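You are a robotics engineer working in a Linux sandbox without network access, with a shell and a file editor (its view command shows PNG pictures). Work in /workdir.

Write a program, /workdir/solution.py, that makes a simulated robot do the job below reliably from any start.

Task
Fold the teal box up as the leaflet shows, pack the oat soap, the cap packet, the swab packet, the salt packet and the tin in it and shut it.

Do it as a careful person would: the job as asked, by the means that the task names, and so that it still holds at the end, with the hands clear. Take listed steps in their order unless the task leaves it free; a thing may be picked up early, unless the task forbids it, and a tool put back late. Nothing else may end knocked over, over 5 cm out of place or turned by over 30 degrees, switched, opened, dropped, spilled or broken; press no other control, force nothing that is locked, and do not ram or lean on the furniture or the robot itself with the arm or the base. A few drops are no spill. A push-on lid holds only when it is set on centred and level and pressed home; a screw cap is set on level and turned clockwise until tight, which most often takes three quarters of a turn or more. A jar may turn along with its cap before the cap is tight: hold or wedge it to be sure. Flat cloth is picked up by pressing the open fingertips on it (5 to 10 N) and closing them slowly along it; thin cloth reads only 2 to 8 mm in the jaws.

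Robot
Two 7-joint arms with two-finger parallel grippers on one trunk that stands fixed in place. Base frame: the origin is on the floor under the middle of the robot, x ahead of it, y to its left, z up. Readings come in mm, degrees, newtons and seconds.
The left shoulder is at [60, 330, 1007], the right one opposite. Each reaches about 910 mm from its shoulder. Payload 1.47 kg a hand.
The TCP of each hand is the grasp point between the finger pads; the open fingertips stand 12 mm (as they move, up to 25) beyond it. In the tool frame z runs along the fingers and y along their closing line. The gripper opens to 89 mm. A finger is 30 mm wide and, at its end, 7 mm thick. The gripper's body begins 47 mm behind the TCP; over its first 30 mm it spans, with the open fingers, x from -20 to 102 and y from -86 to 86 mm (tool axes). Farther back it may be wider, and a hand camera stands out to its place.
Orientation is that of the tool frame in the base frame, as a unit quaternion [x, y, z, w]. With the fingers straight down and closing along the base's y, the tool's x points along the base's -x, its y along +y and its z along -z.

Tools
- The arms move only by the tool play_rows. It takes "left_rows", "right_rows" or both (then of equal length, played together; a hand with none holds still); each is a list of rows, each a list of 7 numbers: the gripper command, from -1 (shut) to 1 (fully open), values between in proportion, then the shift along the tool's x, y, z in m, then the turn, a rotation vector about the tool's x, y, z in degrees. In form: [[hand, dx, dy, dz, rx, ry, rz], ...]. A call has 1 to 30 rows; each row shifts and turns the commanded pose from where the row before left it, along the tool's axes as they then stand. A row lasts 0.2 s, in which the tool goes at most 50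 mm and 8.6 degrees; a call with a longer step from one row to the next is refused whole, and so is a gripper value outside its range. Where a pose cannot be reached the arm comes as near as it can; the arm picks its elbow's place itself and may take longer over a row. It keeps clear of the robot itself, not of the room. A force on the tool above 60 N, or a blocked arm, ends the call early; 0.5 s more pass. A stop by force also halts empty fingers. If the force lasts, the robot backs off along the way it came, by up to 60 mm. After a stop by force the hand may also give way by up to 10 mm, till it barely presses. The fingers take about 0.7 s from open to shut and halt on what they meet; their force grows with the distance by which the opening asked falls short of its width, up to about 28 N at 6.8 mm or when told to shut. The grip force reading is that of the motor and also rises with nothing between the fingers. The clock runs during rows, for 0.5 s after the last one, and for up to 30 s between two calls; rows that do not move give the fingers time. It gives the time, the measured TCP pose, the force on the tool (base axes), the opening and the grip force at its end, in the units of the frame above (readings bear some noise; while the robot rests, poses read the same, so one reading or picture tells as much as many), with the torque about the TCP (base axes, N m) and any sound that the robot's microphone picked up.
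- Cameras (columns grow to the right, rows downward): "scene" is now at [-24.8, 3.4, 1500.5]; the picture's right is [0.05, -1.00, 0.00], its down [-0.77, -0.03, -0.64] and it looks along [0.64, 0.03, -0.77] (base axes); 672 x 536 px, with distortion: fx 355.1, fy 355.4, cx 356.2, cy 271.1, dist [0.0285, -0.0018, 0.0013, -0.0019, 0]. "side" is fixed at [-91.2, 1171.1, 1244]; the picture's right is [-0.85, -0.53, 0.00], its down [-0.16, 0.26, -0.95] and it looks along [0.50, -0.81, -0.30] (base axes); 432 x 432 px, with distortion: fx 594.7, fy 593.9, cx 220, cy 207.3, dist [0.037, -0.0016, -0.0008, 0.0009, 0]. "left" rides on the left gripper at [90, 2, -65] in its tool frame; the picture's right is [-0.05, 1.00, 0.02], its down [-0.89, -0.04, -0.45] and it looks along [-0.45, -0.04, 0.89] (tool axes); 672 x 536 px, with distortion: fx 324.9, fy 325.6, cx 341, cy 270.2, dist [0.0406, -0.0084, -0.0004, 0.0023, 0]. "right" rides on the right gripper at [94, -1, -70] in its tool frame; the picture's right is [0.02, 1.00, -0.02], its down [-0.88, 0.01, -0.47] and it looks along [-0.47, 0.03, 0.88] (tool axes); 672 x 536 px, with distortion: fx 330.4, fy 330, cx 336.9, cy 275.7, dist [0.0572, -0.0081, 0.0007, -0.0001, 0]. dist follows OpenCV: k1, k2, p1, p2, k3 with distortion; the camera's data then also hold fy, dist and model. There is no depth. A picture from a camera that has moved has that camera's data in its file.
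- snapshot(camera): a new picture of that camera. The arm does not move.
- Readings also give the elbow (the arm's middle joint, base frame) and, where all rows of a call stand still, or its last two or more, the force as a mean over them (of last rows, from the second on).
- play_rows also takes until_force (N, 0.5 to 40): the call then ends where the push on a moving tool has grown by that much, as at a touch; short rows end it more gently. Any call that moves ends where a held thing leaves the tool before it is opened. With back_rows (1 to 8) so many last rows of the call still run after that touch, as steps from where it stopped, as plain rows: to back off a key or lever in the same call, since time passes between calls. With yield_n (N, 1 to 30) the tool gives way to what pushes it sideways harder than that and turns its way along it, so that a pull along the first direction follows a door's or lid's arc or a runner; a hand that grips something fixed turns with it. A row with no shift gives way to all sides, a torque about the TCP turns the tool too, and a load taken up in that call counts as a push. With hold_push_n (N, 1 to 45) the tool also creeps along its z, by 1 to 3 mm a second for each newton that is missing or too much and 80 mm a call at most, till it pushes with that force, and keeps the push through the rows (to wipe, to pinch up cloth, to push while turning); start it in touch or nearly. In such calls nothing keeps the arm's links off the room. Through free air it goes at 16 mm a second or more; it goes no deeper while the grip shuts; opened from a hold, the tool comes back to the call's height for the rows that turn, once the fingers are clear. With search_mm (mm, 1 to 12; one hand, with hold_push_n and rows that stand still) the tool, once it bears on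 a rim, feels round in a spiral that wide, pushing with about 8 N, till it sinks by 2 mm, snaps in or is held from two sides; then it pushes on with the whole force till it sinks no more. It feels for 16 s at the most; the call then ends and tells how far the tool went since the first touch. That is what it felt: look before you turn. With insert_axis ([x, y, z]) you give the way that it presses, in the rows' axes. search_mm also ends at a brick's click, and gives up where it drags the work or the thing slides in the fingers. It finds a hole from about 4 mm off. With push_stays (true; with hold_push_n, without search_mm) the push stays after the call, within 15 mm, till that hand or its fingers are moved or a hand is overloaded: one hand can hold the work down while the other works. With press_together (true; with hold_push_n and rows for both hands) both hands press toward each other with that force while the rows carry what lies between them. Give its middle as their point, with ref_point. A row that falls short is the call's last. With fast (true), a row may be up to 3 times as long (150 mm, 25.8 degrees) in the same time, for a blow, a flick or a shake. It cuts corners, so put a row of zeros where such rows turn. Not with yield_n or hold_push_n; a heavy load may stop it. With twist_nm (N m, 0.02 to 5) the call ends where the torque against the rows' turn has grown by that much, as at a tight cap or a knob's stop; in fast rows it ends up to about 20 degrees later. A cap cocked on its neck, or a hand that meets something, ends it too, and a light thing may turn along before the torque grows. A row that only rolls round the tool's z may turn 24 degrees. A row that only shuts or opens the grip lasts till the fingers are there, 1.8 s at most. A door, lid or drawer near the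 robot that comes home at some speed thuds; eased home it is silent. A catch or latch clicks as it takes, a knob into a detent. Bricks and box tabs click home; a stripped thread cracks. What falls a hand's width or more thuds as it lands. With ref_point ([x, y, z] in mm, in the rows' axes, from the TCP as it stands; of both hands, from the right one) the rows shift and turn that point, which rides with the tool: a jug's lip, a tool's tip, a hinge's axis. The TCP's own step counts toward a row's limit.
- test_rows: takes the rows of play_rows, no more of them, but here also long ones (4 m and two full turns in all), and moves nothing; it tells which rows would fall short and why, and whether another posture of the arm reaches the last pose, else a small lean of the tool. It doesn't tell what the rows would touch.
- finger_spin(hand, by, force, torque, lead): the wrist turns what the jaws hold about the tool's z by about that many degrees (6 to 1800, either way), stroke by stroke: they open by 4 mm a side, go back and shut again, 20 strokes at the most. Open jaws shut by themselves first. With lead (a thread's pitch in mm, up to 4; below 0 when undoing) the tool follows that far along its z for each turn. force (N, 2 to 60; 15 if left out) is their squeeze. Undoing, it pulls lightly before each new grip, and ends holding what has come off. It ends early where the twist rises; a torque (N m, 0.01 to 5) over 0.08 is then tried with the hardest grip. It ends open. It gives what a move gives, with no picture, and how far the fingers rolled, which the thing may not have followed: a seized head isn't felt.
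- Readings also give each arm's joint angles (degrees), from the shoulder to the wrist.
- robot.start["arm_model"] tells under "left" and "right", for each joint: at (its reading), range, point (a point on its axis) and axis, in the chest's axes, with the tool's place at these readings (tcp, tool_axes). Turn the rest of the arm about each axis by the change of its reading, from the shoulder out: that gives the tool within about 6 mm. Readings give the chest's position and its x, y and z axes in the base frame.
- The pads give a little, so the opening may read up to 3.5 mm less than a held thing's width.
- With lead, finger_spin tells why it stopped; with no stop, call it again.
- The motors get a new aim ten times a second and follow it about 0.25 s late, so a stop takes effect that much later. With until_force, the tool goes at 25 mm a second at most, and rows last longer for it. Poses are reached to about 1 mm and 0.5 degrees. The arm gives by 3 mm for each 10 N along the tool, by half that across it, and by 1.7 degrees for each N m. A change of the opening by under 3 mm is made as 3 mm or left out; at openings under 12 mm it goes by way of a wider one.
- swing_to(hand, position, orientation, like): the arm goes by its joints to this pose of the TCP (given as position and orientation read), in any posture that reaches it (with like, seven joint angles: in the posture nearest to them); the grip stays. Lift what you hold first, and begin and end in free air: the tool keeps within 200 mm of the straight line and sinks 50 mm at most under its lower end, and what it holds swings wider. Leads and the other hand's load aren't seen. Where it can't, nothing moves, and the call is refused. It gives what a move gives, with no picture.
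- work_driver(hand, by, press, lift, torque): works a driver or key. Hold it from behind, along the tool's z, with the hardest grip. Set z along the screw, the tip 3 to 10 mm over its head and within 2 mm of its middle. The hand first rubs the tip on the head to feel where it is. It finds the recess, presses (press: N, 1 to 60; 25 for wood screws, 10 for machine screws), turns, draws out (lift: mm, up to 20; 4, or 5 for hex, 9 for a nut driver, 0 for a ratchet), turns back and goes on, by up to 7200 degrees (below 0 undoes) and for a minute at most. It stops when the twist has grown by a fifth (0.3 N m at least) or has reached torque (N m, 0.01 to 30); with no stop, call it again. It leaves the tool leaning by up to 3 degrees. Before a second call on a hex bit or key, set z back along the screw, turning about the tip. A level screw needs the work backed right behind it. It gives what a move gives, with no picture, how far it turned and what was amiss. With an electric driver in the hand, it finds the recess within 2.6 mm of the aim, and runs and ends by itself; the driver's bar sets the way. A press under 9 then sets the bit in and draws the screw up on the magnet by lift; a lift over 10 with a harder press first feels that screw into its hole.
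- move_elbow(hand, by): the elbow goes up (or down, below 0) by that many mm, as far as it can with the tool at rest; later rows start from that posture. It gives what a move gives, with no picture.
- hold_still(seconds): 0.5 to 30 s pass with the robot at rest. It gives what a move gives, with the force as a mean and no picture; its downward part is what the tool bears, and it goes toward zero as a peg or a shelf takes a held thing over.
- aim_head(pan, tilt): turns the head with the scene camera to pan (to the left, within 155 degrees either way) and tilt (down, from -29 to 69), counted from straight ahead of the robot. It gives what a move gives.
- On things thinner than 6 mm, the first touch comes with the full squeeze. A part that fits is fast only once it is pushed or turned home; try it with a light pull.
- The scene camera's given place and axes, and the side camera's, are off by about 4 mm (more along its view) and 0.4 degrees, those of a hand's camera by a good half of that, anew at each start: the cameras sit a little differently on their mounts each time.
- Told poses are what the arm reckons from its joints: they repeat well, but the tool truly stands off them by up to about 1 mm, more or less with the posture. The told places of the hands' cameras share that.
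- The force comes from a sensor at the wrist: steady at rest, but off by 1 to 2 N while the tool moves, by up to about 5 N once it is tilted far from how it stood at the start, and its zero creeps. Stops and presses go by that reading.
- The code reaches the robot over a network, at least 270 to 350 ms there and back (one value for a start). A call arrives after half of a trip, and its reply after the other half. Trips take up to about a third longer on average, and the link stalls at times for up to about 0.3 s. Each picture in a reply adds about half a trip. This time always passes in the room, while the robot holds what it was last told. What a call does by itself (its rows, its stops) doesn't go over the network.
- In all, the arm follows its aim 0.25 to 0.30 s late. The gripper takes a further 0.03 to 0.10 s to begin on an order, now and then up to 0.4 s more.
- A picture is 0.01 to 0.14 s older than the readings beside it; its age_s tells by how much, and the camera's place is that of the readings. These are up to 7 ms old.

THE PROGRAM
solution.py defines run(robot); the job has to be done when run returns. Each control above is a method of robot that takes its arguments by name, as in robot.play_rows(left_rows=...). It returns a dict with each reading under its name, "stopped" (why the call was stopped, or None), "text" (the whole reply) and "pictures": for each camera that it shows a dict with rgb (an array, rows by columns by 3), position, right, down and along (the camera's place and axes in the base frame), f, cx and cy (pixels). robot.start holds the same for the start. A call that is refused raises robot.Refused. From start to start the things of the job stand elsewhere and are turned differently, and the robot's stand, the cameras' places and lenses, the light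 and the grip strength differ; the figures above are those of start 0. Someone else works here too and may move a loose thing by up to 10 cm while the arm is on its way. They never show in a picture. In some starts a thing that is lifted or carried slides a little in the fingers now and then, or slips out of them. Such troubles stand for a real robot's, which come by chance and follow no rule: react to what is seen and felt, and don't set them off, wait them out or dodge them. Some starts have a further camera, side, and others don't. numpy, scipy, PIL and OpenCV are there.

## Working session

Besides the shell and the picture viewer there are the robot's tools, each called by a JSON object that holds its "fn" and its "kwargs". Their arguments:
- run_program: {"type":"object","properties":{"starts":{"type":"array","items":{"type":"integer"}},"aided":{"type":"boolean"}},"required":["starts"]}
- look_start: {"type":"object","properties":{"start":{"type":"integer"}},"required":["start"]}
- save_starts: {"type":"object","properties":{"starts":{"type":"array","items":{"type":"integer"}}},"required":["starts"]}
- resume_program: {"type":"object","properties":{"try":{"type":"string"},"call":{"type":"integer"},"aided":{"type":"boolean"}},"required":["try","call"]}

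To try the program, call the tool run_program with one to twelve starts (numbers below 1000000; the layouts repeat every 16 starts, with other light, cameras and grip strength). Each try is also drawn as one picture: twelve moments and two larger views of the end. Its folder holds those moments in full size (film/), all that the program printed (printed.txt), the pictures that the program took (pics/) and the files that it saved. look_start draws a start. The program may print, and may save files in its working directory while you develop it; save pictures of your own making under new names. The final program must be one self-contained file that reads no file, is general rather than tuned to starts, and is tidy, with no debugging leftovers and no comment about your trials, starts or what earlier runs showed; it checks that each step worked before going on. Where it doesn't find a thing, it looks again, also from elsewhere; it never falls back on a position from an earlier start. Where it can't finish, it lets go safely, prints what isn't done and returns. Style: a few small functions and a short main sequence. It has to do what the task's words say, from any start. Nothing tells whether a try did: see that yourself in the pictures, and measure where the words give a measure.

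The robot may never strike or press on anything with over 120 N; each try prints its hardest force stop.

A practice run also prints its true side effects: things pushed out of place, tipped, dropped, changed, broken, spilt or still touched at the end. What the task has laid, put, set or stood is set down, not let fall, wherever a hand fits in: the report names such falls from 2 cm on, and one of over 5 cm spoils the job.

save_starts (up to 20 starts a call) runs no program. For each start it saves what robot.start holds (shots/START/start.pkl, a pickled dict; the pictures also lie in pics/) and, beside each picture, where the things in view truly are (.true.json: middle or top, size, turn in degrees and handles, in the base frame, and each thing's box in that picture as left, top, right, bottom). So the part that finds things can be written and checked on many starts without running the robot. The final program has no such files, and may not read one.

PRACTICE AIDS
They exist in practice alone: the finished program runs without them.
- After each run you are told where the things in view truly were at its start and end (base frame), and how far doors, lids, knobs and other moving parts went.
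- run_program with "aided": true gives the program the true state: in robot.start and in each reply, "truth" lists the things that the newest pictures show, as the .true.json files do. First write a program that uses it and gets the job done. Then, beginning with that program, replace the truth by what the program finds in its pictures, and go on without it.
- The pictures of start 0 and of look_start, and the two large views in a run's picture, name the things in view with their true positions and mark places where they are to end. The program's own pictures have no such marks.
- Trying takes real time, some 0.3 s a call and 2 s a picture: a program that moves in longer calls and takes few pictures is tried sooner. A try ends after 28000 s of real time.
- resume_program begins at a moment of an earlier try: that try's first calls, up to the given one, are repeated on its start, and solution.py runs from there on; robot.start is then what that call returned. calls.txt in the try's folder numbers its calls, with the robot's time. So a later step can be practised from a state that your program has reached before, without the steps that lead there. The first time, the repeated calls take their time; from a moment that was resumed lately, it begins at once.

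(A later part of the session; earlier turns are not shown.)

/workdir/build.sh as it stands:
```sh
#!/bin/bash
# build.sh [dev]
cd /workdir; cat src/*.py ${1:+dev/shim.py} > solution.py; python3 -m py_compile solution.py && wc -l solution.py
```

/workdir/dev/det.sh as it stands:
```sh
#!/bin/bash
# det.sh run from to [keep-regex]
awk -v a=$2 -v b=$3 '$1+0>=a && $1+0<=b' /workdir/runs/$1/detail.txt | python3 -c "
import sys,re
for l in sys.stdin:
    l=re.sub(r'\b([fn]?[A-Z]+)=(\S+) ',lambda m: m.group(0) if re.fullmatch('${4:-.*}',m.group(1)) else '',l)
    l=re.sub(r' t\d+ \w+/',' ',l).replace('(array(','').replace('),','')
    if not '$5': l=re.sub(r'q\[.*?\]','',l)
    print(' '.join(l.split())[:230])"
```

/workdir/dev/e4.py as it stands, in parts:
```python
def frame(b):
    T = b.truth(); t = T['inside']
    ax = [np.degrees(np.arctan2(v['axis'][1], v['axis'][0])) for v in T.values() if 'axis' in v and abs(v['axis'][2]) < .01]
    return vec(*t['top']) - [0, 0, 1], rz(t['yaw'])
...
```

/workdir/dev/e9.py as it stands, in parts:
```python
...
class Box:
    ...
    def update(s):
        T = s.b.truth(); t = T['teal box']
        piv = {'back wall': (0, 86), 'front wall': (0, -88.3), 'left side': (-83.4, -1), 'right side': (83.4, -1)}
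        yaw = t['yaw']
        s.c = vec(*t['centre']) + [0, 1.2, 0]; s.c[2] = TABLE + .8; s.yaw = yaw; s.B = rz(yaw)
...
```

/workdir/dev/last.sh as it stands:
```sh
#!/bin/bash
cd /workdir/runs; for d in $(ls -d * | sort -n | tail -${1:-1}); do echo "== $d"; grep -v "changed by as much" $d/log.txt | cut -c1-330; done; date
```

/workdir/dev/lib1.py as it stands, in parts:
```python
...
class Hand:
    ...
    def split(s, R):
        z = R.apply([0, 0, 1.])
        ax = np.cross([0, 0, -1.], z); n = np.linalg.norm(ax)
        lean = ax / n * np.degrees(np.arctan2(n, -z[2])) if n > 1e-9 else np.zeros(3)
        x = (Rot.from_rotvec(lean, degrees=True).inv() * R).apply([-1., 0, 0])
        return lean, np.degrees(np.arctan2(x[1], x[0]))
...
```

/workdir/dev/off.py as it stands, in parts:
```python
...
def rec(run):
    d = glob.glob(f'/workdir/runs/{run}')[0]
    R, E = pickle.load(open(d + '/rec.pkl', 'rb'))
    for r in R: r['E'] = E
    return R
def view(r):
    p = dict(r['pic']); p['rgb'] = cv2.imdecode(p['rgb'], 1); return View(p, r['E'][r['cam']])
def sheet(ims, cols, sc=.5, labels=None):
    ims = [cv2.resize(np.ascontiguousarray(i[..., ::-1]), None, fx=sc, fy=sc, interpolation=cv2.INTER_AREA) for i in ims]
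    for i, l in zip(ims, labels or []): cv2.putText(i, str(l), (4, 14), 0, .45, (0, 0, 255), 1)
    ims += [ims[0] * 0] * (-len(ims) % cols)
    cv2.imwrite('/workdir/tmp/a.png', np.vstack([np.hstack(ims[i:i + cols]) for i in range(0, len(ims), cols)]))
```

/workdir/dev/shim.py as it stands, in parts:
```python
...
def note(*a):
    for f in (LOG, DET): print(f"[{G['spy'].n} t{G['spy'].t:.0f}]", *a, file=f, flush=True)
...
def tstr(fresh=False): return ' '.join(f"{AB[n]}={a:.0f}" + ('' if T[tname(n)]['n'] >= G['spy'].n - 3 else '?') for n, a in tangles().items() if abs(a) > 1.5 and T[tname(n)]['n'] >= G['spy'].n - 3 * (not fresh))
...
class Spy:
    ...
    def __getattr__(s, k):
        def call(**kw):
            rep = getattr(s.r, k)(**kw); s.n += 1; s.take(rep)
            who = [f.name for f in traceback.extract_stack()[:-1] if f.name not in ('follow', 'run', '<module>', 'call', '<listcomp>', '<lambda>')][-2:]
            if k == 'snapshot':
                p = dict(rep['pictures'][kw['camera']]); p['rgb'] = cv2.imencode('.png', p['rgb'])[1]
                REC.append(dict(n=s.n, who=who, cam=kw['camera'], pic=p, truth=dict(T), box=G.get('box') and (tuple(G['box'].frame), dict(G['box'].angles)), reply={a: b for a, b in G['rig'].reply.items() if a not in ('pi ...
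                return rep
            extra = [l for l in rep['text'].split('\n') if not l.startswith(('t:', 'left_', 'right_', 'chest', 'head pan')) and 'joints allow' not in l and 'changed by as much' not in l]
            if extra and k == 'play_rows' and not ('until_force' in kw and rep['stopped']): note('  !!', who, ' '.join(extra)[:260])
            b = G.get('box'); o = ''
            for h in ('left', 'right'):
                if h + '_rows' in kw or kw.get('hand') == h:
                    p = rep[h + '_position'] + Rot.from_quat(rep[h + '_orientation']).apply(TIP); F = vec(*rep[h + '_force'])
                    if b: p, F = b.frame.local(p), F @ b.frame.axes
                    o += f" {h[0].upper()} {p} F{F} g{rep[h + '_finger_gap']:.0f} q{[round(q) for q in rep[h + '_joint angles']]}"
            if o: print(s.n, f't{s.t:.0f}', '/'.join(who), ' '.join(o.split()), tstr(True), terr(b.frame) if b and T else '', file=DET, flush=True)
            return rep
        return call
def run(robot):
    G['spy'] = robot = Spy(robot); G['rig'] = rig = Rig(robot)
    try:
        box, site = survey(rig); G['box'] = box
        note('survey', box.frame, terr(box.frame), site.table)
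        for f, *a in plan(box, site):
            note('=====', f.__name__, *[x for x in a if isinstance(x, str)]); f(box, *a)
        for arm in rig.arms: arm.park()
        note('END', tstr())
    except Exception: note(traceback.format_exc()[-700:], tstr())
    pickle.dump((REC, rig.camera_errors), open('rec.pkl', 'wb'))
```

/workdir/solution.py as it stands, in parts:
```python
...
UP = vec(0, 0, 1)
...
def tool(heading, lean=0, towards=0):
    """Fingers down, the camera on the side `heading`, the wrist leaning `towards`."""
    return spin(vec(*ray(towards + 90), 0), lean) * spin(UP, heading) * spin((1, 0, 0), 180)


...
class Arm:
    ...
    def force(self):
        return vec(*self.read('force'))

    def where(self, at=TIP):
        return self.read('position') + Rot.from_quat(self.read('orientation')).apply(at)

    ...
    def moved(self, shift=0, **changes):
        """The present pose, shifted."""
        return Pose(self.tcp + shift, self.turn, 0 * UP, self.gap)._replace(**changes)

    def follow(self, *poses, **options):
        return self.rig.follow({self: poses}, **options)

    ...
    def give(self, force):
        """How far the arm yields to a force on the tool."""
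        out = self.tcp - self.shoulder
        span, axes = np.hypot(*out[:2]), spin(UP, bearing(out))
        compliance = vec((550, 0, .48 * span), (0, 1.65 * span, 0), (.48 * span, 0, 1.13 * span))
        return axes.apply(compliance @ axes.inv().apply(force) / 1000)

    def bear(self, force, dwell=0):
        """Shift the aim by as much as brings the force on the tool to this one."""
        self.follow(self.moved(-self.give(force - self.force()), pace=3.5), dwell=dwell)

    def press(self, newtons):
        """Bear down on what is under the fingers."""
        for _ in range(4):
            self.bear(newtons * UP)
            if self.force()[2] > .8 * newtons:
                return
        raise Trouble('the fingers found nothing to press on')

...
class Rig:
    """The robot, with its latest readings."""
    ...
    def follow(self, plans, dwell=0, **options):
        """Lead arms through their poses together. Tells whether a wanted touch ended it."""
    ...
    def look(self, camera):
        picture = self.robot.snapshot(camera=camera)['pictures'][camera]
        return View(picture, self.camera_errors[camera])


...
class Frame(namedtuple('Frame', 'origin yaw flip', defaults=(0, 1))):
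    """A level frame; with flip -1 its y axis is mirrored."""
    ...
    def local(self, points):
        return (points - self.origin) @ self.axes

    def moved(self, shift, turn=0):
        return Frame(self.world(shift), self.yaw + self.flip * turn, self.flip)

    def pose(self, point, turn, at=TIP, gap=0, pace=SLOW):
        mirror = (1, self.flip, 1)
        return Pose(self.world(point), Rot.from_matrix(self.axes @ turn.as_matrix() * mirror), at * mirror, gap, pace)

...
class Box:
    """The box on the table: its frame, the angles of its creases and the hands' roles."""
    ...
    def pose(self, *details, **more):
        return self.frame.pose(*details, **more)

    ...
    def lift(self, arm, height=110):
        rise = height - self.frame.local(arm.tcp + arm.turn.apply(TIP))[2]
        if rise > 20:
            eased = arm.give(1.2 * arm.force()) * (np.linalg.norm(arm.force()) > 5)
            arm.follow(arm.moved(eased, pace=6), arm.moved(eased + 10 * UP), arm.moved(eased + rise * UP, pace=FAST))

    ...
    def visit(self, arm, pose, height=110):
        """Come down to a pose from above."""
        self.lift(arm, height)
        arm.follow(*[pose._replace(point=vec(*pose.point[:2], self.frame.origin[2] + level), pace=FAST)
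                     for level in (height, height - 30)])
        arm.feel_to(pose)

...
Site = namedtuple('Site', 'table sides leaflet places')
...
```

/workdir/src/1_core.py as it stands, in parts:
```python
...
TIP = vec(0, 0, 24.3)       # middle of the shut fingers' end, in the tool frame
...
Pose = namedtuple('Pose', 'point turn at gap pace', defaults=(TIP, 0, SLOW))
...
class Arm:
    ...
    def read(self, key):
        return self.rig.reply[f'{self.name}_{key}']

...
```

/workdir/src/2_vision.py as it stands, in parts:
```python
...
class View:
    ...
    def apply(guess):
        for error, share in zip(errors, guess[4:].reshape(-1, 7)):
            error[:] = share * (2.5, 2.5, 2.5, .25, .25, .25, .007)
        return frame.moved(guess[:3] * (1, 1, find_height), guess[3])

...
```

```bash
cd /workdir && dev/det.sh 063_start0 246 292 'FW|WT|IW|fFE|nFE|fS|nS'; echo; dev/det.sh 063_start14 249 290 'FW|WT|IW|fFE|nFE|fS|nS'
```

```text
247 visit R [ -0.2 -218.3 80.4] F[ 0.2 -0.8 -0.3] g0 fS=89 nS=91 nFE=91 [1.1, 0. , 0.3] 0.3, 0)
248 feel_to R [ -0.7 -218.2 3.7] F[ 0.1 -0.4 -0.2] g0 fS=89 fFE=83 nS=91 [1.1, 0. , 0.3] 0.3, 0)
249 prise R [ -0.6 -218. 0. ] F[-0.7 -0.4 1.3] g0 fS=89 fFE=83 nS=91 [1.1, 0. , 0.3] 0.3, 0)
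250 prise R [ -0.3 -218. -0.1] F[-2.3 -0.9 6.6] g0 fS=89 fFE=83 nS=91 [1.1, 0. , 0.3] 0.3, 0)
251 bear R [ -0.4 -214.3 -0.4] F[-0.4 -6.2 5.9] g0 fS=89 fFE=83 nS=91 [1.1, 0. , 0.3] 0.3, 0)
252 bear R [ -0.4 -214.1 -0.3] F[ 0.8 -10.3 3.6] g0 fS=89 fFE=83 nS=91 [1.1, 0. , 0.3] 0.3, 0)
253 prise R [ -0.5 -184.8 48. ] F[-1.6 -6.2 8.5] g0 fS=89 fFE=83 WT=8 IW=56 nS=91 [1.1, 1. , 0.3] -0.7, 0)
254 prise R [ -0.8 -225.8 10.3] F[ 0. -0.2 0.1] g0 fS=89 fFE=83 IW=26 nS=91 [1.1, 1. , 0.3] -0.7, 0)
255 raise_front R [ 0. -91.9 69.3] F[ 1.1 -1.2 1.6] g0 fFE=88 FW=78 WT=11 IW=52 nS=91 nFE=91 [1.1, 1. , 0.3] -0.7, 0)
256 raise_front R [ 0.3 -80.5 68.6] F[ 0.9 -0.8 1.8] g0 fFE=89 FW=88 WT=10 IW=51 nS=91 nFE=91 [1.1, 1. , 0.3] -0.7, 0)
257 raise_front R [ -0.3 -104.9 80.8] F[ 0.3 -0.7 -0.1] g0 fFE=88 FW=76 WT=4 IW=33 nS=91 nFE=91 [1.1, 1. , 0.3] -0.7, 0)
258 raise_front R [ 0.2 -164.6 70.6] F[ 0.2 -0.4 -0.1] g0 fS=85 fFE=83 FW=45 IW=28 nS=91 [1.1, 1. , 0.3] -0.7, 0)
259 raise_front R [ 0. -158.3 51.1] F[ 0.2 -0.5 -0.1] g0 fS=85 fFE=83 FW=45 IW=28 nS=91 [1.1, 1. , 0.3] -0.7, 0)
260 raise_front R [ -0.3 -142. 52.1] F[ 0.2 -0.9 -0.1] g0 fFE=84 FW=51 IW=28 nS=91 nFE=91 [1.1, 1. , 0.3] -0.7, 0)
261 raise_front R [ 0. -117.1 62.9] F[ 0.5 -1. 0.1] g0 fFE=87 FW=73 IW=28 nS=91 nFE=91 [1.1, 1. , 0.3] -0.7, 0)
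262 raise_front R [ 0.6 -94.9 64. ] F[-0.2 -2.4 0.2] g0 fFE=90 FW=90 WT=6 IW=33 nS=91 nFE=91 [1.1, 1. , 0.3] -0.7, 0)
263 raise_front R [ 1. -91.5 62.5] F[ 0.8 -3.8 4. ] g0 fFE=92 FW=91 WT=15 IW=53 nS=91 nFE=96 [1.1, 1. , 0.3] -0.7, 0)
264 bear R [ 1. -90.8 61.8] F[-0.1 -2.6 5.7] g0 fFE=92 FW=91 WT=16 IW=56 nS=91 nFE=96 [1.1, 1. , 0.3] -0.7, 0)
265 bear R [ 0.9 -89.8 59.1] F[ 1. -3.3 6.1] g0 fFE=92 FW=91 WT=24 IW=62 nS=91 nFE=96 [1.1, 1. , 0.3] -0.7, 0)
266 bear R [ 1. -88. 57.9] F[ 0.9 -6.2 16.6] g0 fFE=95 FW=91 WT=41 IW=48 nS=90 nFE=109 [1.1, 1. , 0.3] -0.7, 0)
267 bear R [ 0.7 -87.5 57.4] F[ -0.2 -12.4 26.4] g0 fFE=96 FW=91 WT=48 IW=41 nS=90 nFE=114 [1.1, 1. , 0.3] -0.7, 0)
268 bear R [ 0.7 -87.2 57. ] F[ -0.6 -13.3 30.3] g0 fFE=96 FW=91 WT=54 IW=36 nS=90 nFE=114 [1.1, 1. , 0.3] -0.7, 0)
269 bear R [ 0.8 -86.7 56.6] F[ 0.7 -14.3 33.5] g0 fFE=97 FW=91 WT=60 IW=30 nS=90 nFE=113 [1.1, 1. , 0.3] -0.7, 0)
270 bear R [ 0.7 -86.4 56.1] F[ 0.6 -16.5 37. ] g0 fFE=97 FW=91 WT=66 IW=24 nS=90 nFE=112 [1.1, 1. , 0.3] -0.7, 0)
271 bear R [ 0.8 -86.2 55.7] F[ -2.6 -19.4 43.9] g0 fFE=97 FW=91 WT=72 IW=19 nS=90 nFE=109 [1.1, 1. , 0.3] -0.7, 0)
272 bear R [ 0.8 -86. 55.2] F[ 2.6 -9.6 29.5] g0 fFE=98 FW=91 WT=78 IW=16 nS=90 nFE=103 [1.1, 1. , 0.3] -0.7, 0)
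273 lift R [ -1.2 -90.2 125.7] F[ 0.1 -0.3 -0.2] g0 fS=88 FW=52 WT=42 IW=31 nS=90 nFE=91 [1.1, 1. , 0.3] -0.7, 0)
275 lift R [ -1.2 -89.8 170.2] F[ 0. -0.5 0. ] g0 fS=88 fFE=87 WT=42 IW=31 nS=90 nFE=91 [1.1, 1. , 0.3] -0.7, 0)
277 visit R [ 0.8 -99.7 118.3] F[ 0.2 -0.7 0. ] g80 fS=88 fFE=87 FW=52 WT=42 IW=31 nS=90 [1.1, 1. , 0.3] -0.7, 0)
278 feel_to R [ 0.3 -99. 44.3] F[ 0.3 -0.5 -0.2] g80 fFE=87 FW=52 WT=42 IW=31 nS=90 nFE=91 [1.1, 1. , 0.3] -0.7, 0)
279 roll_front R [ 0.2 -75.7 20.1] F[0.7 0.3 1.6] g26 fFE=90 FW=88 WT=81 IW=68 nS=90 nFE=91 [1.1, 1. , 0.3] -0.7, 0)
280 roll_front R [ 1.1 -80.4 11.6] F[-0.9 2.1 4.3] g16 fFE=90 FW=89 WT=88 IW=79 nS=90 nFE=90 [1.1, 1. , 0.3] -0.7, 0)
281 roll_front R [ 1.1 -81.7 11.4] F[-0.6 7.8 2.8] g14 fFE=90 FW=89 WT=81 IW=89 nS=90 nFE=90 [1.1, 1. , 0.3] -0.7, 0)
282 roll_front R [ 0. -74.7 11.1] F[ 0.1 -0.6 -0.2] g30 fFE=90 FW=89 WT=81 IW=90 nS=90 nFE=90 [1.1, 1. , 0.3] -0.7, 0)
283 lift R [ 0.2 -75.6 109.5] F[ 0. -0.6 -0.3] g30 fS=89 FW=52 WT=49 IW=50 nS=90 nFE=90 [1.1, 1. , 0.3] -0.7, 0)
284 visit R [ 0.2 -85.8 79.5] F[ 0.1 -0.4 -0.4] g0 fFE=87 FW=52 WT=49 IW=50 nS=90 nFE=90 [1.1, 1. , 0.3] -0.7, 0)
285 feel_to R [ 0.1 -86.4 59.5] F[ 0.2 -0.2 1.2] g0 fFE=87 FW=47 WT=58 IW=59 nS=90 nFE=90 [1.1, 1. , 0.3] -0.7, 0)
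286 bear R [ -0. -85.8 57.1] F[ 0.3 0.2 14.1] g0 fFE=89 FW=47 WT=54 IW=65 nS=90 nFE=90 [1.1, 1. , 0.3] -0.7, 0)
287 bear R [ -0. -85.6 56.7] F[-1.8 0.6 22. ] g0 fFE=91 FW=48 WT=50 IW=69 nS=90 nFE=92 [1.1, 1. , 0.3] -0.7, 0)
288 lift R [ -2.3 -87.1 120.2] F[ 0.2 -0.4 -0.1] g0 fS=89 FW=48 WT=49 IW=50 nS=90 nFE=91 [1.1, 1. , 0.3] -0.7, 0)
290 lift R [ -2.4 -87.1 169.8] F[ 0.4 -0.2 0.1] g0 fS=89 fFE=87 WT=49 IW=50 nS=90 nFE=91 [1.1, 1. , 0.3] -0.7, 0)

250 visit R [ -0.2 -218.9 80.9] F[-0.2 -0. 0.3] g0 fS=90 nS=90 nFE=92 [ 0.4, 1.3, -0.3] -0.0, 0)
251 feel_to R [ -0.2 -218.9 3.8] F[-0.4 -0.1 0.5] g0 fS=90 fFE=84 nS=90 [ 0.4, 1.3, -0.3] -0.0, 0)
252 prise R [ -0.5 -219.6 -0.4] F[-1.9 -0.6 3.4] g0 fS=90 fFE=84 nS=90 [ 0.4, 1.3, -0.3] -0.0, 0)
253 bear R [ -0.7 -214.2 -0.4] F[-0.3 -1.6 2.7] g0 fS=90 fFE=84 nS=90 [ 0.4, 1.3, -0.3] -0.0, 0)
254 bear R [ -1. -213.3 -0.5] F[ 0.1 -13.2 5.5] g0 fS=90 fFE=84 nS=90 [ 0.4, 1.3, -0.3] -0.0, 0)
255 prise R [ -2.5 -183. 43.9] F[-0.6 -2. 1. ] g0 fS=90 fFE=84 WT=11 IW=54 nS=90 [ 0.4, 1.3, -0.3] -0.0, 0)
256 prise R [ -0.4 -226.4 10.3] F[-0.4 -0.1 0.3] g0 fS=90 fFE=84 IW=25 nS=90 [ 0.4, 1.3, -0.3] -0.0, 0)
257 raise_front R [ 0.6 -92.6 68.2] F[-1. -1.2 2.1] g0 fFE=88 FW=76 WT=12 IW=55 nS=90 nFE=92 [ 0.4, 1.3, -0.3] -0.0, 0)
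258 raise_front R [ 0.6 -81.3 68.2] F[ 0. -0.4 2.6] g0 fFE=89 FW=86 WT=11 IW=54 nS=90 nFE=92 [ 0.4, 1.3, -0.3] -0.0, 0)
259 raise_front R [ 0.2 -104.9 79.6] F[ 0.1 -0.5 0.6] g0 fFE=88 FW=75 WT=4 IW=35 nS=90 nFE=92 [ 0.4, 1.3, -0.3] -0.0, 0)
260 raise_front R [ 0.6 -164.6 70. ] F[-0.2 -0.1 0.4] g0 fS=87 fFE=84 FW=43 IW=29 nS=90 [ 0.4, 1.3, -0.3] -0.0, 0)
261 raise_front R [ 0.2 -159.8 50.7] F[-0.2 -0.1 0.6] g0 fS=87 fFE=84 FW=43 IW=29 nS=90 [ 0.4, 1.3, -0.3] -0.0, 0)
262 raise_front R [ 0.1 -142.9 51.9] F[-0.1 -0.9 0.9] g0 fFE=85 FW=49 IW=29 nS=90 nFE=92 [ 0.4, 1.3, -0.3] -0.0, 0)
263 raise_front R [ -0. -117.5 62. ] F[-0.6 -1.2 0.7] g0 fFE=88 FW=72 IW=29 nS=90 nFE=92 [ 0.4, 1.3, -0.3] -0.0, 0)
264 raise_front R [ 0.9 -94.6 63.3] F[ 0.3 -1.2 0.6] g0 fFE=90 FW=90 WT=5 IW=34 nS=90 nFE=92 [ 0.4, 1.3, -0.3] -0.0, 0)
265 raise_front R [ 0.9 -92.5 61.7] F[-0.6 -4.2 5.2] g0 fFE=92 FW=91 WT=14 IW=54 nS=90 nFE=94 [ 0.4, 1.3, -0.3] -0.0, 0)
266 bear R [ 1. -92.3 61.2] F[-0.6 -1.8 7.6] g0 fFE=92 FW=91 WT=14 IW=57 nS=90 nFE=94 [ 0.4, 1.3, -0.3] -0.0, 0)
267 bear R [ 0.8 -91.2 59.8] F[ 1.5 -3.9 6.5] g0 fFE=92 FW=91 WT=22 IW=59 nS=90 nFE=94 [ 0.4, 1.3, -0.3] -0.0, 0)
268 bear R [ 1. -88.5 57. ] F[ 2.4 -4.8 12.9] g0 fFE=96 FW=91 WT=54 IW=39 nS=90 nFE=103 [ 0.4, 1.3, -0.3] -0.0, 0)
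269 bear R [ 0.9 -87.8 56.5] F[ -0.5 -12.3 25.7] g0 fFE=97 FW=91 WT=61 IW=30 nS=90 nFE=110 [ 0.4, 1.3, -0.3] -0.0, 0)
270 bear R [ 1. -87.4 56. ] F[ -0.6 -12.7 28.8] g0 fFE=97 FW=91 WT=68 IW=23 nS=90 nFE=109 [ 0.3, 2.3, -0.3] -0.0, 0)
271 lift R [ 0.4 -91.2 122.3] F[-0.5 -0.4 0.3] g0 fS=87 fFE=86 FW=52 WT=36 IW=31 nS=90 [ 0.3, 2.3, -0.3] -0.0, 0)
273 lift R [ 0. -91. 170.3] F[-0.4 -0.3 0.8] g0 fS=87 fFE=86 WT=36 IW=31 nS=90 nFE=92 [ 0.3, 2.3, -0.3] -0.0, 0)
275 visit R [ 1.6 -99.1 117.7] F[-0.4 -0.2 0.3] g80 fS=87 fFE=86 FW=52 WT=36 IW=31 nS=90 [ 0.3, 2.3, -0.3] -0.0, 0)
276 feel_to R [ 1.8 -99.2 43.7] F[-0.2 -0.3 0.8] g80 fFE=86 FW=52 WT=36 IW=31 nS=90 nFE=92 [ 0.3, 2.3, -0.3] -0.0, 0)
277 roll_front R [ 1.3 -76.2 19.2] F[-0.4 0.6 1.9] g28 fFE=90 FW=88 WT=64 IW=86 nS=90 nFE=90 [ 0.3, 2.3, -0.3] -0.0, 0)
278 roll_front R [ 2. -82.1 9.4] F[0.3 0.8 1.4] g16 fFE=90 FW=89 WT=65 IW=106 nS=90 nFE=90 [ 0.3, 2.3, -0.3] -0.0, 0)
279 roll_front R [ 1.7 -84.9 9.2] F[-0.9 4.7 0.5] g6 fFE=90 FW=90 WT=66 IW=114 nS=90 nFE=90 [ 0.3, 2.3, -0.3] -0.0, 0)
280 roll_front R [ 1.5 -74.8 10.7] F[-0.6 0.2 0.4] g30 fFE=90 FW=88 WT=57 IW=97 nS=90 nFE=90 [ 0.3, 2.3, -0.3] -0.0, 0)
281 lift R [ 1.4 -74.6 108.7] F[ 0.2 -0.4 0.8] g30 fS=89 fFE=87 FW=52 WT=36 IW=62 nS=90 [ 0.3, 2.3, -0.3] -0.0, 0)
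282 visit R [ 1.5 -86.9 78.4] F[-0.2 -0. 0.4] g0 fFE=87 FW=52 WT=36 IW=62 nS=90 nFE=90 [ 0.3, 2.3, -0.3] -0.0, 0)
283 feel_to R [ 1.7 -86.9 58.6] F[-0.1 -0.3 0.8] g0 fFE=87 FW=46 WT=42 IW=76 nS=90 nFE=90 [ 0.3, 2.3, -0.3] -0.0, 0)
284 bear R [ 1.4 -85.8 56.5] F[ 0.1 0.2 13.8] g0 fFE=88 FW=47 WT=42 IW=78 nS=90 nFE=90 [ 0.3, 2.3, -0.3] -0.0, 0)
285 bear R [ 1.4 -85.7 56.2] F[-1.9 0.2 22. ] g0 fFE=91 FW=47 WT=38 IW=81 nS=90 nFE=92 [ 0.3, 2.3, -0.3] -0.0, 0)
286 lift R [ -1.4 -87.5 118.9] F[ 0. -0.3 0.2] g0 fS=90 FW=47 WT=36 IW=62 nS=90 nFE=92 [ 0.3, 2.3, -0.3] -0.0, 0)
288 lift R [ -0.9 -86.8 169. ] F[-0.4 -0.2 0.2] g0 fS=90 fFE=88 WT=36 IW=62 nS=90 nFE=92 [ 0.3, 2.3, -0.3] -0.0, 0)
```

```bash
cd /workdir && cat dev/off.py && cat > tmp/v1.py <<'E'
exec(open('/workdir/dev/off.py').read())
ims=[];labs=[]
for run,n in (('063_start3',206),('063_start10',240)):
    R=rec(run)
    for r in [r for r in R if r['n']<=n][-2:]:
        v=view(r); im=v.picture['rgb'].copy()
        ims.append(im); labs.append(f"{run} {r['n']}")
sheet(ims,2,1,labs)
E
python3 tmp/v1.py
```

```text
import glob, pickle, time, json, sys
for f in sorted(glob.glob('/workdir/src/*.py')): exec(compile(open(f).read(), f, 'exec'))
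np.set_printoptions(suppress=True, precision=1, linewidth=200)
NAMES=('oat soap', 'cap packet', 'swab packet', 'salt packet', 'tin')
def survey(n):
    D = pickle.load(open(f'/workdir/data/s{n}.pkl', 'rb'))
    M = {c: np.zeros(7) for c in ('left', 'right', 'scene')}
    for d in D: d['view'] = View(d['pic'], M[d['cam']])
    return D, M, D[0]['truth']
def true_frame(T):
    ax=[]; 
    for k,t in T.items():
        if 'axis' in t: ax.append(nearest(bearing(t['axis']),T['teal box']['yaw'],90))
    P={'lid':(0,223.5),'lid flap':(0,329.9),'back wall':(0,113),'front wall':(0,-115.3),'wall top':(0,-144.7),'inner wall':(0,-173.3),'left side':(-110,-1.1),'right side':(110,-1.1)}
    A=np.array([P[k] for k in P if 'teal box '+k in T]); B=np.array([T['teal box '+k]['centre'][:2] for k in P if 'teal box '+k in T])
    a=(A-A.mean(0))@[1,1j]; b=(B-B.mean(0))@[1,1j]; yaw=np.degrees(np.angle((b*a.conj()).sum()))
    o=B.mean(0)-spin(UP,yaw).apply([*A.mean(0),0])[:2]
    z=(T['teal box']['centre'][2]+sum(T['teal box']['foot_top_z']))/3
    return Frame(vec(*o,z),nearest(yaw,0,180),1 if abs(yaw)<90 else -1)

def calibrated(n):
    D,M,T=survey(n); C=pickle.load(open('/workdir/data/cal.pkl','rb'))
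    for k in M: M[k][:]=C[n][1][k]
    return D,T,Frame(*C[n][0])

def rec(run):
    d = glob.glob(f'/workdir/runs/{run}')[0]
    R, E = pickle.load(open(d + '/rec.pkl', 'rb'))
    for r in R: r['E'] = E
    return R
def view(r):
    p = dict(r['pic']); p['rgb'] = cv2.imdecode(p['rgb'], 1); return View(p, r['E'][r['cam']])
def sheet(ims, cols, sc=.5, labels=None):
    ims = [cv2.resize(np.ascontiguousarray(i[..., ::-1]), None, fx=sc, fy=sc, interpolation=cv2.INTER_AREA) for i in ims]
    for i, l in zip(ims, labels or []): cv2.putText(i, str(l), (4, 14), 0, .45, (0, 0, 255), 1)
    ims += [ims[0] * 0] * (-len(ims) % cols)
    cv2.imwrite('/workdir/tmp/a.png', np.vstack([np.hstack(ims[i:i + cols]) for i in range(0, len(ims), cols)]))
```

View /workdir/tmp/a.png

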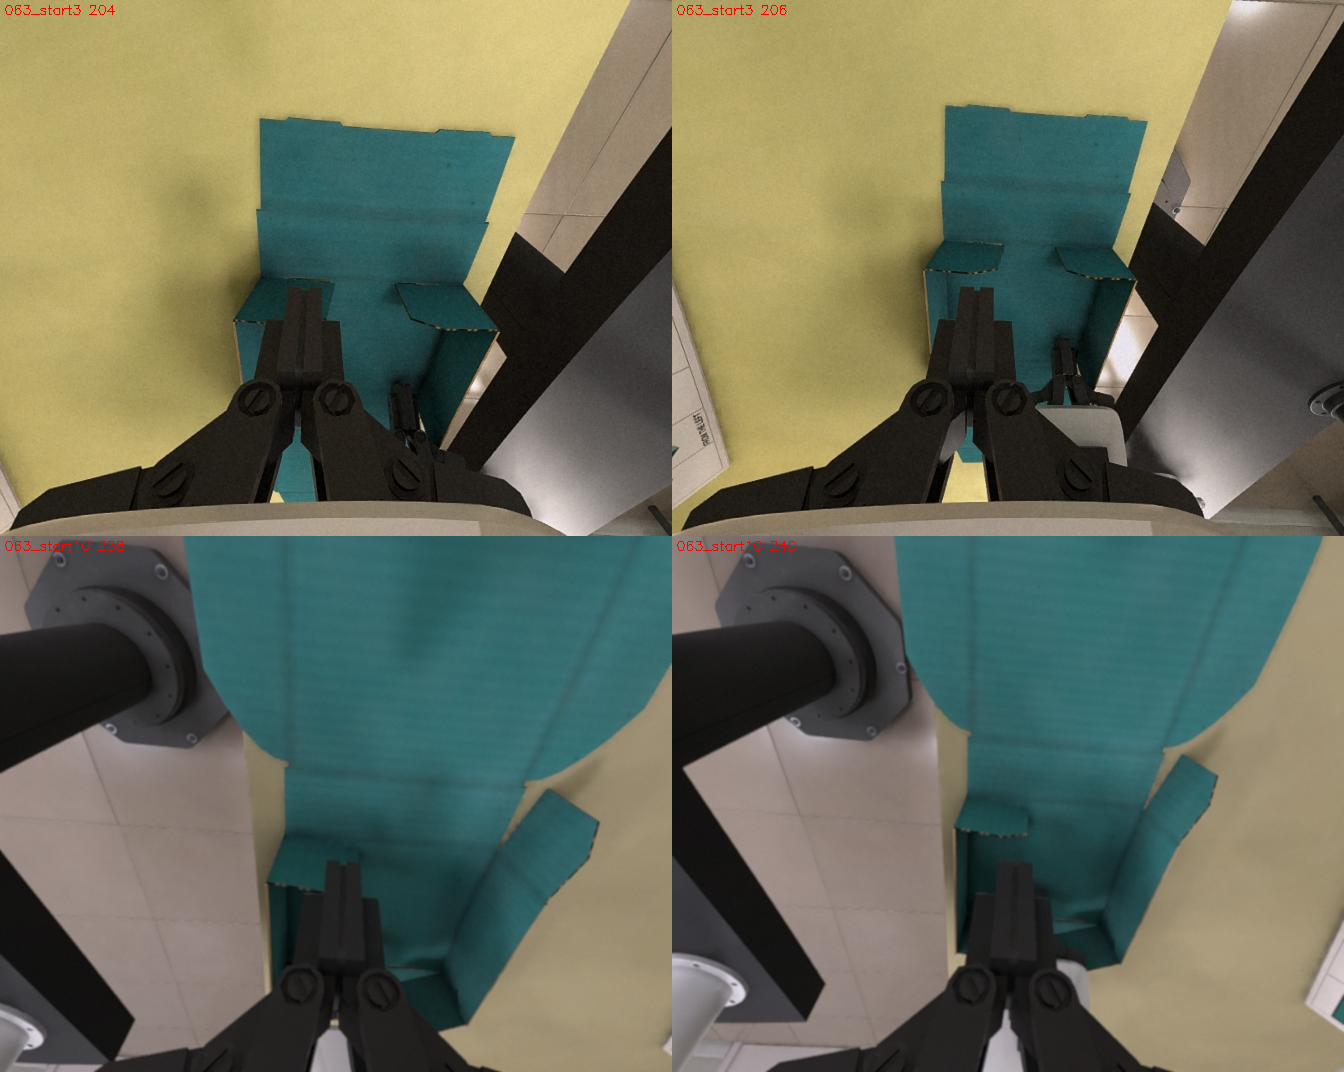

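```bash
cd /workdir
cat > dev/res.py <<'E'
# res.py RUN CALL codefile : solution.py = src + shim + stub that goes on from that call
import sys,pickle,glob,subprocess,numpy as np
run,call,code=sys.argv[1],int(sys.argv[2]),open(sys.argv[3]).read()
R,E=pickle.load(open(f'/workdir/runs/{run}/rec.pkl','rb'))[:2]
ok=[r for r in R if r['box']]
r=([r for r in ok if r['n']>call] or ok[-1:])[0]
b=([x for x in ok if x['n']<=call] or [r])[-1]
def lit(x):
    if isinstance(x,np.ndarray): return f'np.array({x.tolist()})'
    if isinstance(x,dict): return '{'+', '.join(f'{k!r}: {lit(v)}' for k,v in x.items())+'}'
    if isinstance(x,(tuple,list)): return '('+''.join(lit(v)+', ' for v in x)+')'
    return repr(x.item() if isinstance(x,np.generic) else x)
subprocess.run(['/workdir/build.sh','dev'])
s=r.get('site')
open('/workdir/solution.py','a').write(f'''
def run(robot):
    G['spy'] = robot = Spy(robot); robot.n = {call}; G['rig'] = rig = Rig(robot)
    for k, v in {lit(E)}.items(): rig.camera_errors[k][:] = v
    G['box'] = box = Box(rig, Frame(*{lit(r['box'][0])})); box.angles.update({lit(b['box'][1])})
    G['site'] = site = {f"Site(Frame(*{lit(s[0])}), {lit(s[1])}, Frame(*{lit(s[2])}), {lit(s[3])})" if s else None}
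    for arm in rig.arms:
        if arm.gap < 15: arm.gap = 0
        if np.linalg.norm(arm.force()) > 3: arm.tcp = arm.tcp - arm.give(arm.force())
    try:
'''+''.join('        '+l+'\n' for l in code.strip().split('\n'))+'''        note('END', tstr())
    except Exception: note(traceback.format_exc()[-700:], tstr())
    pickle.dump((REC, rig.camera_errors), open('rec.pkl', 'wb'))
''')
E
sed -i "s/box=G.get('box') and (tuple(G\['box'\].frame), dict(G\['box'\].angles)),/box=G.get('box') and (tuple(G['box'].frame), dict(G['box'].angles)), site=G.get('site') and (tuple(G['site'].table), G['site'].sides, tuple(G['site'].leaflet), dict(G['site'].places)),/; s/G\['box'\] = box$/G['box'] = box; G['site'] = site/" dev/shim.py && grep -c "G\['site'\]" dev/shim.py
cat > tmp/c.py <<'E'
arm = box.front
rig.look('left'); rig.look('right'); rig.look('scene')
for n in 15, 25, 35, 42, 42:
    arm.bear(n * UP, dwell=.6); note(n, rig.clicks, tstr())
    if box.frame.local(arm.where())[2] < 3.5: break
arm.follow(arm.moved(arm.give(arm.force()), pace=4))
arm.follow(arm.moved(gap=30), dwell=.6); note('opened', tstr())
box.visit(arm, box.pose((0, -86, 60), tool(-90)))
arm.press(25); note(rig.clicks, tstr())
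box.lift(arm)
E
python3 dev/res.py 063_start14 279 tmp/c.py
```

```text
2
1173 solution.py
```

{"fn": "resume_program", "kwargs": {"try": "063_start14", "call": 279, "aided": true}}

```text
start 14: the program ran to its end; ended at 661 s after 17 calls; force stops 0; side effects: guest box is still touched; picture: runs/064_start14/film.png
truly, at the start (base frame, mm): teal box middle [544.0, -126.0, 739.0], turned 3.0 degrees; oat soap middle [416.0, -421.0, 748.0], turned 135.0 degrees; teal box inside top [544.0, -125.0, 740.0], turned 3.0 degrees; cap packet middle [542.0, -418.0, 747.0], turned 0.0 degrees; swab packet middle [804.0, 201.0, 748.0], turned -177.0 degrees; salt packet middle [411.0, 268.0, 748.0], turned 91.0 degrees; tin middle [647.0, -289.0, 749.0], turned -101.0 degrees; teal box lid middle [534.0, 98.0, 739.0], turned to -0.0 degrees (shut 90.0, open 0.0); teal box left lid wing middle [432.0, 97.0, 739.0], turned to 0.0 degrees (shut 90.0, open 0.0); teal box back wall middle [539.0, -12.0, 739.0], turned to -0.0 degrees (shut 90.0, open 0.0); teal box left back ear middle [429.0, -18.0, 739.0], turned to 0.0 degrees (shut 90.0, open 0.0); teal box lid flap middle [529.0, 204.0, 739.0], turned to 0.0 degrees (shut 90.0, open 0.0); teal box right lid wing middle [635.0, 107.0, 739.0], turned to 0.0 degrees (shut 90.0, open 0.0); teal box inner wall middle [552.0, -299.0, 739.0], turned to 0.0 degrees (shut 90.0, open 0.0); teal box right back ear middle [649.0, -8.0, 739.0], turned to 0.0 degrees (shut 90.0, open 0.0); teal box left front ear middle [439.0, -245.0, 739.0], turned to -0.0 degrees (shut 90.0, open 0.0)
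truly, at the end (base frame, mm): teal box middle [405.0, -119.0, 739.0], turned -6.0 degrees; oat soap middle [416.0, -421.0, 748.0], turned 135.0 degrees; teal box inside top [405.0, -118.0, 740.0], turned -6.0 degrees; cap packet middle [504.0, -534.0, 747.0], turned 0.0 degrees; swab packet middle [804.0, 201.0, 748.0], turned -177.0 degrees; salt packet middle [416.0, 361.0, 748.0], turned 90.0 degrees; tin middle [369.0, -559.0, 748.0], turned -101.0 degrees; teal box left back ear middle [360.0, -28.0, 766.0], turned to 89.1 degrees (shut 90.0, open 0.0); teal box right back ear middle [469.0, -40.0, 766.0], turned to 88.8 degrees (shut 90.0, open 0.0); teal box back wall middle [418.0, -5.0, 739.0], turned to 0.0 degrees (shut 90.0, open 0.0); teal box inner wall middle [395.0, -215.0, 796.0], turned to 72.0 degrees (shut 90.0, open 0.0); teal box left side middle [322.0, -110.0, 766.0], turned to 90.1 degrees (shut 90.0, open 0.0); teal box right side middle [488.0, -128.0, 766.0], turned to 89.3 degrees (shut 90.0, open 0.0); teal box wall top middle [392.0, -239.0, 784.0], turned to 34.2 degrees (shut 90.0, open 0.0); teal box front wall middle [394.0, -222.0, 760.0], turned to 51.3 degrees (shut 90.0, open 0.0); teal box left front ear middle [342.0, -196.0, 766.0], turned to 91.4 degrees (shut 90.0, open 0.0)
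truly, parts that move: teal box lid turns from 90 (shut) to 0 (open) degrees: -0 at the start, -0 to -0 on the way, -0 at the end; teal box left lid wing turns from 90 (shut) to 0 (open) degrees: 0 at the start, 0 to 0 on the way, 0 at the end; teal box back wall turns from 90 (shut) to 0 (open) degrees: -0 at the start, -0.1 to -0 on the way, 0 at the end; teal box left back ear turns from 90 (shut) to 0 (open) degrees: 0 at the start, -43.2 to 155.5 on the way, 89.1 at the end; teal box lid flap turns from 90 (shut) to 0 (open) degrees: 0 at the start, 0 to 0 on the way, -0 at the end; teal box right lid wing turns from 90 (shut) to 0 (open) degrees: 0 at the start, 0 to 0.1 on the way, 0.1 at the end; teal box inner wall turns from 90 (shut) to 0 (open) degrees: 0 at the start, 0 to 120.9 on the way, 72 at the end; teal box right back ear turns from 90 (shut) to 0 (open) degrees: 0 at the start, -35.7 to 155.2 on the way, 88.8 at the end
```

```bash
cd /workdir && dev/last.sh; dev/det.sh 064_start14 0 999 'FW|WT|IW'
```

```text
== 064_start14
[284 t636] 15 0 fFE=90 fBE=89 FW=90 WT=59 IW=121 nS=90 nFE=90 nBE=89
[285 t638] 25 0 fFE=90 fBE=89 FW=90 WT=59 IW=121 nS=90 nFE=90 nBE=89
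[286 t640] 35 0 fFE=90 fBE=89 FW=90 WT=60 IW=120 nS=90 nFE=90 nBE=89
[287 t642] 42 0 fFE=90 fBE=89 FW=90 WT=63 IW=117 nS=90 nFE=90 nBE=89
[288 t644] 42 0 fFE=90 fBE=89 FW=90 WT=66 IW=114 nS=90 nFE=90 nBE=89
[290 t648] opened fFE=90 fBE=89 FW=89 WT=57 IW=108 nS=90 nFE=90 nBE=89
[295 t659] 0 fFE=91 fBE=89 FW=51 WT=33 IW=85 nS=90 nFE=93 nBE=89
[296 t661] END fS=89 fFE=91 fBE=89 FW=51 WT=34 IW=72 nS=90 nFE=91 nBE=89
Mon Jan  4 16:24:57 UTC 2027
284 bear R [ 0.8 -84.8 9.5] F[-0.7 -2.3 14.5] g6 FW=90 WT=59 IW=121 [ 0.4, 1.3, -0.3] -0.0, 0)
[284 t636] 15 0 FW=90 WT=59 IW=121 nBE=89
285 bear R [ 0.9 -84.8 9.4] F[-1.4 0.2 21.5] g6 FW=90 WT=59 IW=121 [ 0.4, 1.3, -0.3] -0.0, 0)
[285 t638] 25 0 FW=90 WT=59 IW=121 nBE=89
286 bear R [ 1. -84.8 9.2] F[-1.6 -2.8 33.9] g6 FW=90 WT=60 IW=120 [ 0.4, 1.3, -0.3] -0.0, 0)
[286 t640] 35 0 FW=90 WT=60 IW=120 nBE=89
287 bear R [ 0.9 -84.8 8.6] F[-1.8 0. 38.3] g6 FW=90 WT=63 IW=117 [ 0.4, 1.3, -0.3] -0.0, 0)
[287 t642] 42 0 FW=90 WT=63 IW=117 nBE=89
288 bear R [ 1. -84.9 8. ] F[ 0.8 -0.2 38.9] g6 FW=90 WT=66 IW=114 [ 0.4, 1.3, -0.3] -0.0, 0)
[288 t644] 42 0 FW=90 WT=66 IW=114 nBE=89
289 _run_code R [ 1. -84.9 7.8] F[2.5 5.3 4.5] g6 FW=90 WT=69 IW=112 [ 0.4, 1.3, -0.3] -0.0, 0)
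290 _run_code R [ 0.7 -84.8 7.9] F[-0.7 0.3 0.4] g30 FW=89 WT=57 IW=108 [ 0.4, 1.3, -0.3] -0.0, 0)
[290 t648] opened FW=89 WT=57 IW=108 nBE=89
291 lift R [ -2.4 -87.5 110.4] F[ 0.1 -0.2 0.2] g30 FW=52 WT=36 IW=72 [ 0.4, 1.3, -0.3] -0.0, 0)
292 visit R [ 0.8 -84.7 80.2] F[-0.4 -0.6 -0.2] g0 FW=52 WT=36 IW=72 [ 0.4, 1.3, -0.3] -0.0, 0)
293 feel_to R [ 0.5 -85. 60.3] F[ 0. -0.1 0.8] g0 FW=50 WT=38 IW=77 [ 0.4, 1.3, -0.3] -0.0, 0)
294 bear R [ 0.7 -84. 56.7] F[ 0.6 1.9 10.3] g0 FW=50 WT=39 IW=80 [ 0.4, 1.3, -0.3] -0.0, 0)
295 bear R [ 0.5 -84. 56.3] F[-2.1 -1.9 22.4] g0 FW=51 WT=33 IW=85 [ 0.4, 1.3, -0.3] -0.0, 0)
[295 t659] 0 FW=51 WT=33 IW=85 nBE=89
296 lift R [ -1.5 -86.2 120.5] F[-0.3 0.1 0.3] g0 FW=51 WT=34 IW=72 [ 0.4, 1.3, -0.3] -0.0, 0)
[296 t661] END FW=51 WT=34 IW=72 nBE=89
```

```bash
cd /workdir && cat > tmp/c.py <<'E'
arm = box.front
rig.look('left'); rig.look('right'); rig.look('scene')
arm.follow(Pose(arm.tcp + arm.turn.apply(TIP), box.pose(0 * UP, tool(0, 6, 90)).turn), dwell=.6)
for n in 15, 25, 35, 42, 42, 42:
    arm.bear(n * UP, dwell=.6); note(n, rig.clicks, tstr(), arm.read('wrist_torque'))
    if box.frame.local(arm.where())[2] < 3.5 or rig.clicks: break
arm.follow(arm.moved(arm.give(arm.force()), pace=4))
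arm.follow(arm.moved(gap=30), dwell=.6); note('opened', tstr())
box.lift(arm)
E
python3 dev/res.py 063_start14 279 tmp/c.py
```

```text
1173 solution.py
```

{"fn": "resume_program", "kwargs": {"try": "063_start14", "call": 279, "aided": true}}

```text
start 14: the program ran to its end; ended at 652 s after 13 calls; force stops 0; side effects: guest box is still touched; guest box inner is still touched; picture: runs/065_start14/film.png
truly, at the start (base frame, mm): teal box middle [544.0, -126.0, 739.0], turned 3.0 degrees; oat soap middle [416.0, -421.0, 748.0], turned 135.0 degrees; teal box inside top [544.0, -125.0, 740.0], turned 3.0 degrees; cap packet middle [542.0, -418.0, 747.0], turned 0.0 degrees; swab packet middle [804.0, 201.0, 748.0], turned -177.0 degrees; salt packet middle [411.0, 268.0, 748.0], turned 91.0 degrees; tin middle [647.0, -289.0, 749.0], turned -101.0 degrees; teal box lid middle [534.0, 98.0, 739.0], turned to -0.0 degrees (shut 90.0, open 0.0); teal box left lid wing middle [432.0, 97.0, 739.0], turned to 0.0 degrees (shut 90.0, open 0.0); teal box back wall middle [539.0, -12.0, 739.0], turned to -0.0 degrees (shut 90.0, open 0.0); teal box left back ear middle [429.0, -18.0, 739.0], turned to 0.0 degrees (shut 90.0, open 0.0); teal box lid flap middle [529.0, 204.0, 739.0], turned to 0.0 degrees (shut 90.0, open 0.0); teal box right lid wing middle [635.0, 107.0, 739.0], turned to 0.0 degrees (shut 90.0, open 0.0); teal box inner wall middle [552.0, -299.0, 739.0], turned to 0.0 degrees (shut 90.0, open 0.0); teal box right back ear middle [649.0, -8.0, 739.0], turned to 0.0 degrees (shut 90.0, open 0.0); teal box left front ear middle [439.0, -245.0, 739.0], turned to -0.0 degrees (shut 90.0, open 0.0)
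truly, at the end (base frame, mm): teal box middle [405.0, -119.0, 739.0], turned -6.0 degrees; oat soap middle [416.0, -421.0, 748.0], turned 135.0 degrees; teal box inside top [405.0, -118.0, 740.0], turned -6.0 degrees; cap packet middle [504.0, -534.0, 747.0], turned 0.0 degrees; swab packet middle [804.0, 201.0, 748.0], turned -177.0 degrees; salt packet middle [416.0, 361.0, 748.0], turned 90.0 degrees; tin middle [369.0, -559.0, 748.0], turned -101.0 degrees; teal box front wall middle [396.0, -206.0, 766.0], turned to 89.2 degrees (shut 90.0, open 0.0); teal box inner wall middle [397.0, -195.0, 770.0], turned to 107.4 degrees (shut 90.0, open 0.0); teal box wall top middle [396.0, -204.0, 794.0], turned to 58.8 degrees (shut 90.0, open 0.0); teal box left front ear middle [342.0, -197.0, 766.0], turned to 89.6 degrees (shut 90.0, open 0.0); teal box right front ear middle [450.0, -209.0, 767.0], turned to 89.6 degrees (shut 90.0, open 0.0); teal box left back ear middle [360.0, -28.0, 766.0], turned to 89.1 degrees (shut 90.0, open 0.0); teal box right back ear middle [470.0, -40.0, 766.0], turned to 88.8 degrees (shut 90.0, open 0.0); teal box back wall middle [418.0, -5.0, 739.0], turned to 0.0 degrees (shut 90.0, open 0.0); teal box left side middle [322.0, -110.0, 766.0], turned to 90.0 degrees (shut 90.0, open 0.0)
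truly, parts that move: teal box lid turns from 90 (shut) to 0 (open) degrees: -0 at the start, -0 to -0 on the way, -0 at the end; teal box left lid wing turns from 90 (shut) to 0 (open) degrees: 0 at the start, 0 to 0 on the way, 0 at the end; teal box back wall turns from 90 (shut) to 0 (open) degrees: -0 at the start, -0 to 0.4 on the way, 0 at the end; teal box left back ear turns from 90 (shut) to 0 (open) degrees: 0 at the start, 0 to 89.1 on the way, 89.1 at the end; teal box lid flap turns from 90 (shut) to 0 (open) degrees: 0 at the start, 0 to 0 on the way, 0 at the end; teal box right lid wing turns from 90 (shut) to 0 (open) degrees: 0 at the start, 0 to 0 on the way, 0 at the end; teal box inner wall turns from 90 (shut) to 0 (open) degrees: 0 at the start, 0 to 120.7 on the way, 107.4 at the end; teal box right back ear turns from 90 (shut) to 0 (open) degrees: 0 at the start, 0 to 88.8 on the way, 88.8 at the end
```

```bash
cd /workdir && dev/det.sh 065_start14 0 999 'FW|WT|IW'
```

```text
284 _run_code R [ 1.1 -85.6 10.8] F[-1.2 3.6 2.1] g8 FW=90 WT=60 IW=120 [0.4, 1.3, 0.7] -0.0, 0)
285 bear R [ 1.4 -85.8 9.4] F[ 1.6 -2.6 9.5] g9 FW=90 WT=60 IW=120 [ 0.4, 1.3, -0.3] -0.0, 0)
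[285 t638] 15 0 FW=90 WT=60 IW=120 [0.9, -0.44, -0.08]
286 bear R [ 1.4 -85.8 9.2] F[-2.2 -2. 23.6] g9 FW=90 WT=60 IW=120 [ 0.4, 1.3, -0.3] -0.0, 0)
[286 t640] 25 0 FW=90 WT=60 IW=120 [0.81, -0.28, -0.11]
287 bear R [ 1.6 -85.7 8.7] F[ 0.6 -0.9 32.9] g8 FW=90 WT=61 IW=119 [ 0.4, 1.3, -0.3] -0.0, 0)
[287 t642] 35 0 FW=90 WT=61 IW=119 [0.88, 0.21, 0.04]
288 bear R [ 1.6 -85.7 8.3] F[-0.7 -0.8 38.4] g8 FW=90 WT=64 IW=116 [ 0.4, 1.3, -0.3] -0.0, 0)
[288 t644] 42 0 FW=90 WT=64 IW=116 [0.81, -0.06, -0.01]
289 bear R [ 1.6 -85.5 7.4] F[ 0.3 1. 39.2] g8 FW=90 WT=66 IW=114 [ 0.4, 1.3, -0.3] -0.0, 0)
[289 t646] 42 0 FW=90 WT=66 IW=114 [0.81, -0.1, -0.03]
290 bear R [ 1.7 -85.7 6.2] F[ 0.4 -1.3 39.2] g8 FW=90 WT=68 IW=112 [ 0.4, 1.3, -0.3] -0.0, 0)
[290 t647] 42 0 FW=90 WT=68 IW=112 [0.84, -0.19, 0.0]
291 _run_code R [ 1.4 -85.8 5.9] F[2.6 7.6 5.3] g8 FW=90 WT=69 IW=111 [ 0.4, 1.3, -0.3] -0.0, 0)
[292 t651] !! ['_run_module_as_main', '_run_code'] right hand out of reach, approached as far as the arm can: row 1 (row 1: the arm can't take that pose from this posture; short by 0.0 mm and 3.0 degrees)
292 _run_code R [ 1. -85.4 6.2] F[-0.7 -0.1 0.6] g31 FW=89 WT=59 IW=107 [ 0.4, 1.3, -0.3] -0.0, 0)
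[292 t651] Traceback (most recent call last):
File "solution.py", line 1191, in run
arm.follow(arm.moved(gap=30 dwell=.6); note('opened', tstr())
~~~~~~~~~~^^^^^^^^^^^^^^^^^^^^^^^^^^^^^
File "solution.py", line 147, in follow
return self.rig.follow({self: poses}, **options)
~~~~~~~~~~~~~~~^^^^^^^^^^^^^^^^^^^^^^^^^^
File "solution.py", line 219, in follow
raise Trouble(stop or 'a pose is out of reach')
<run_path>.Trouble: a pose is out of reach
FW=89 WT=59 IW=107 nBE=89
```

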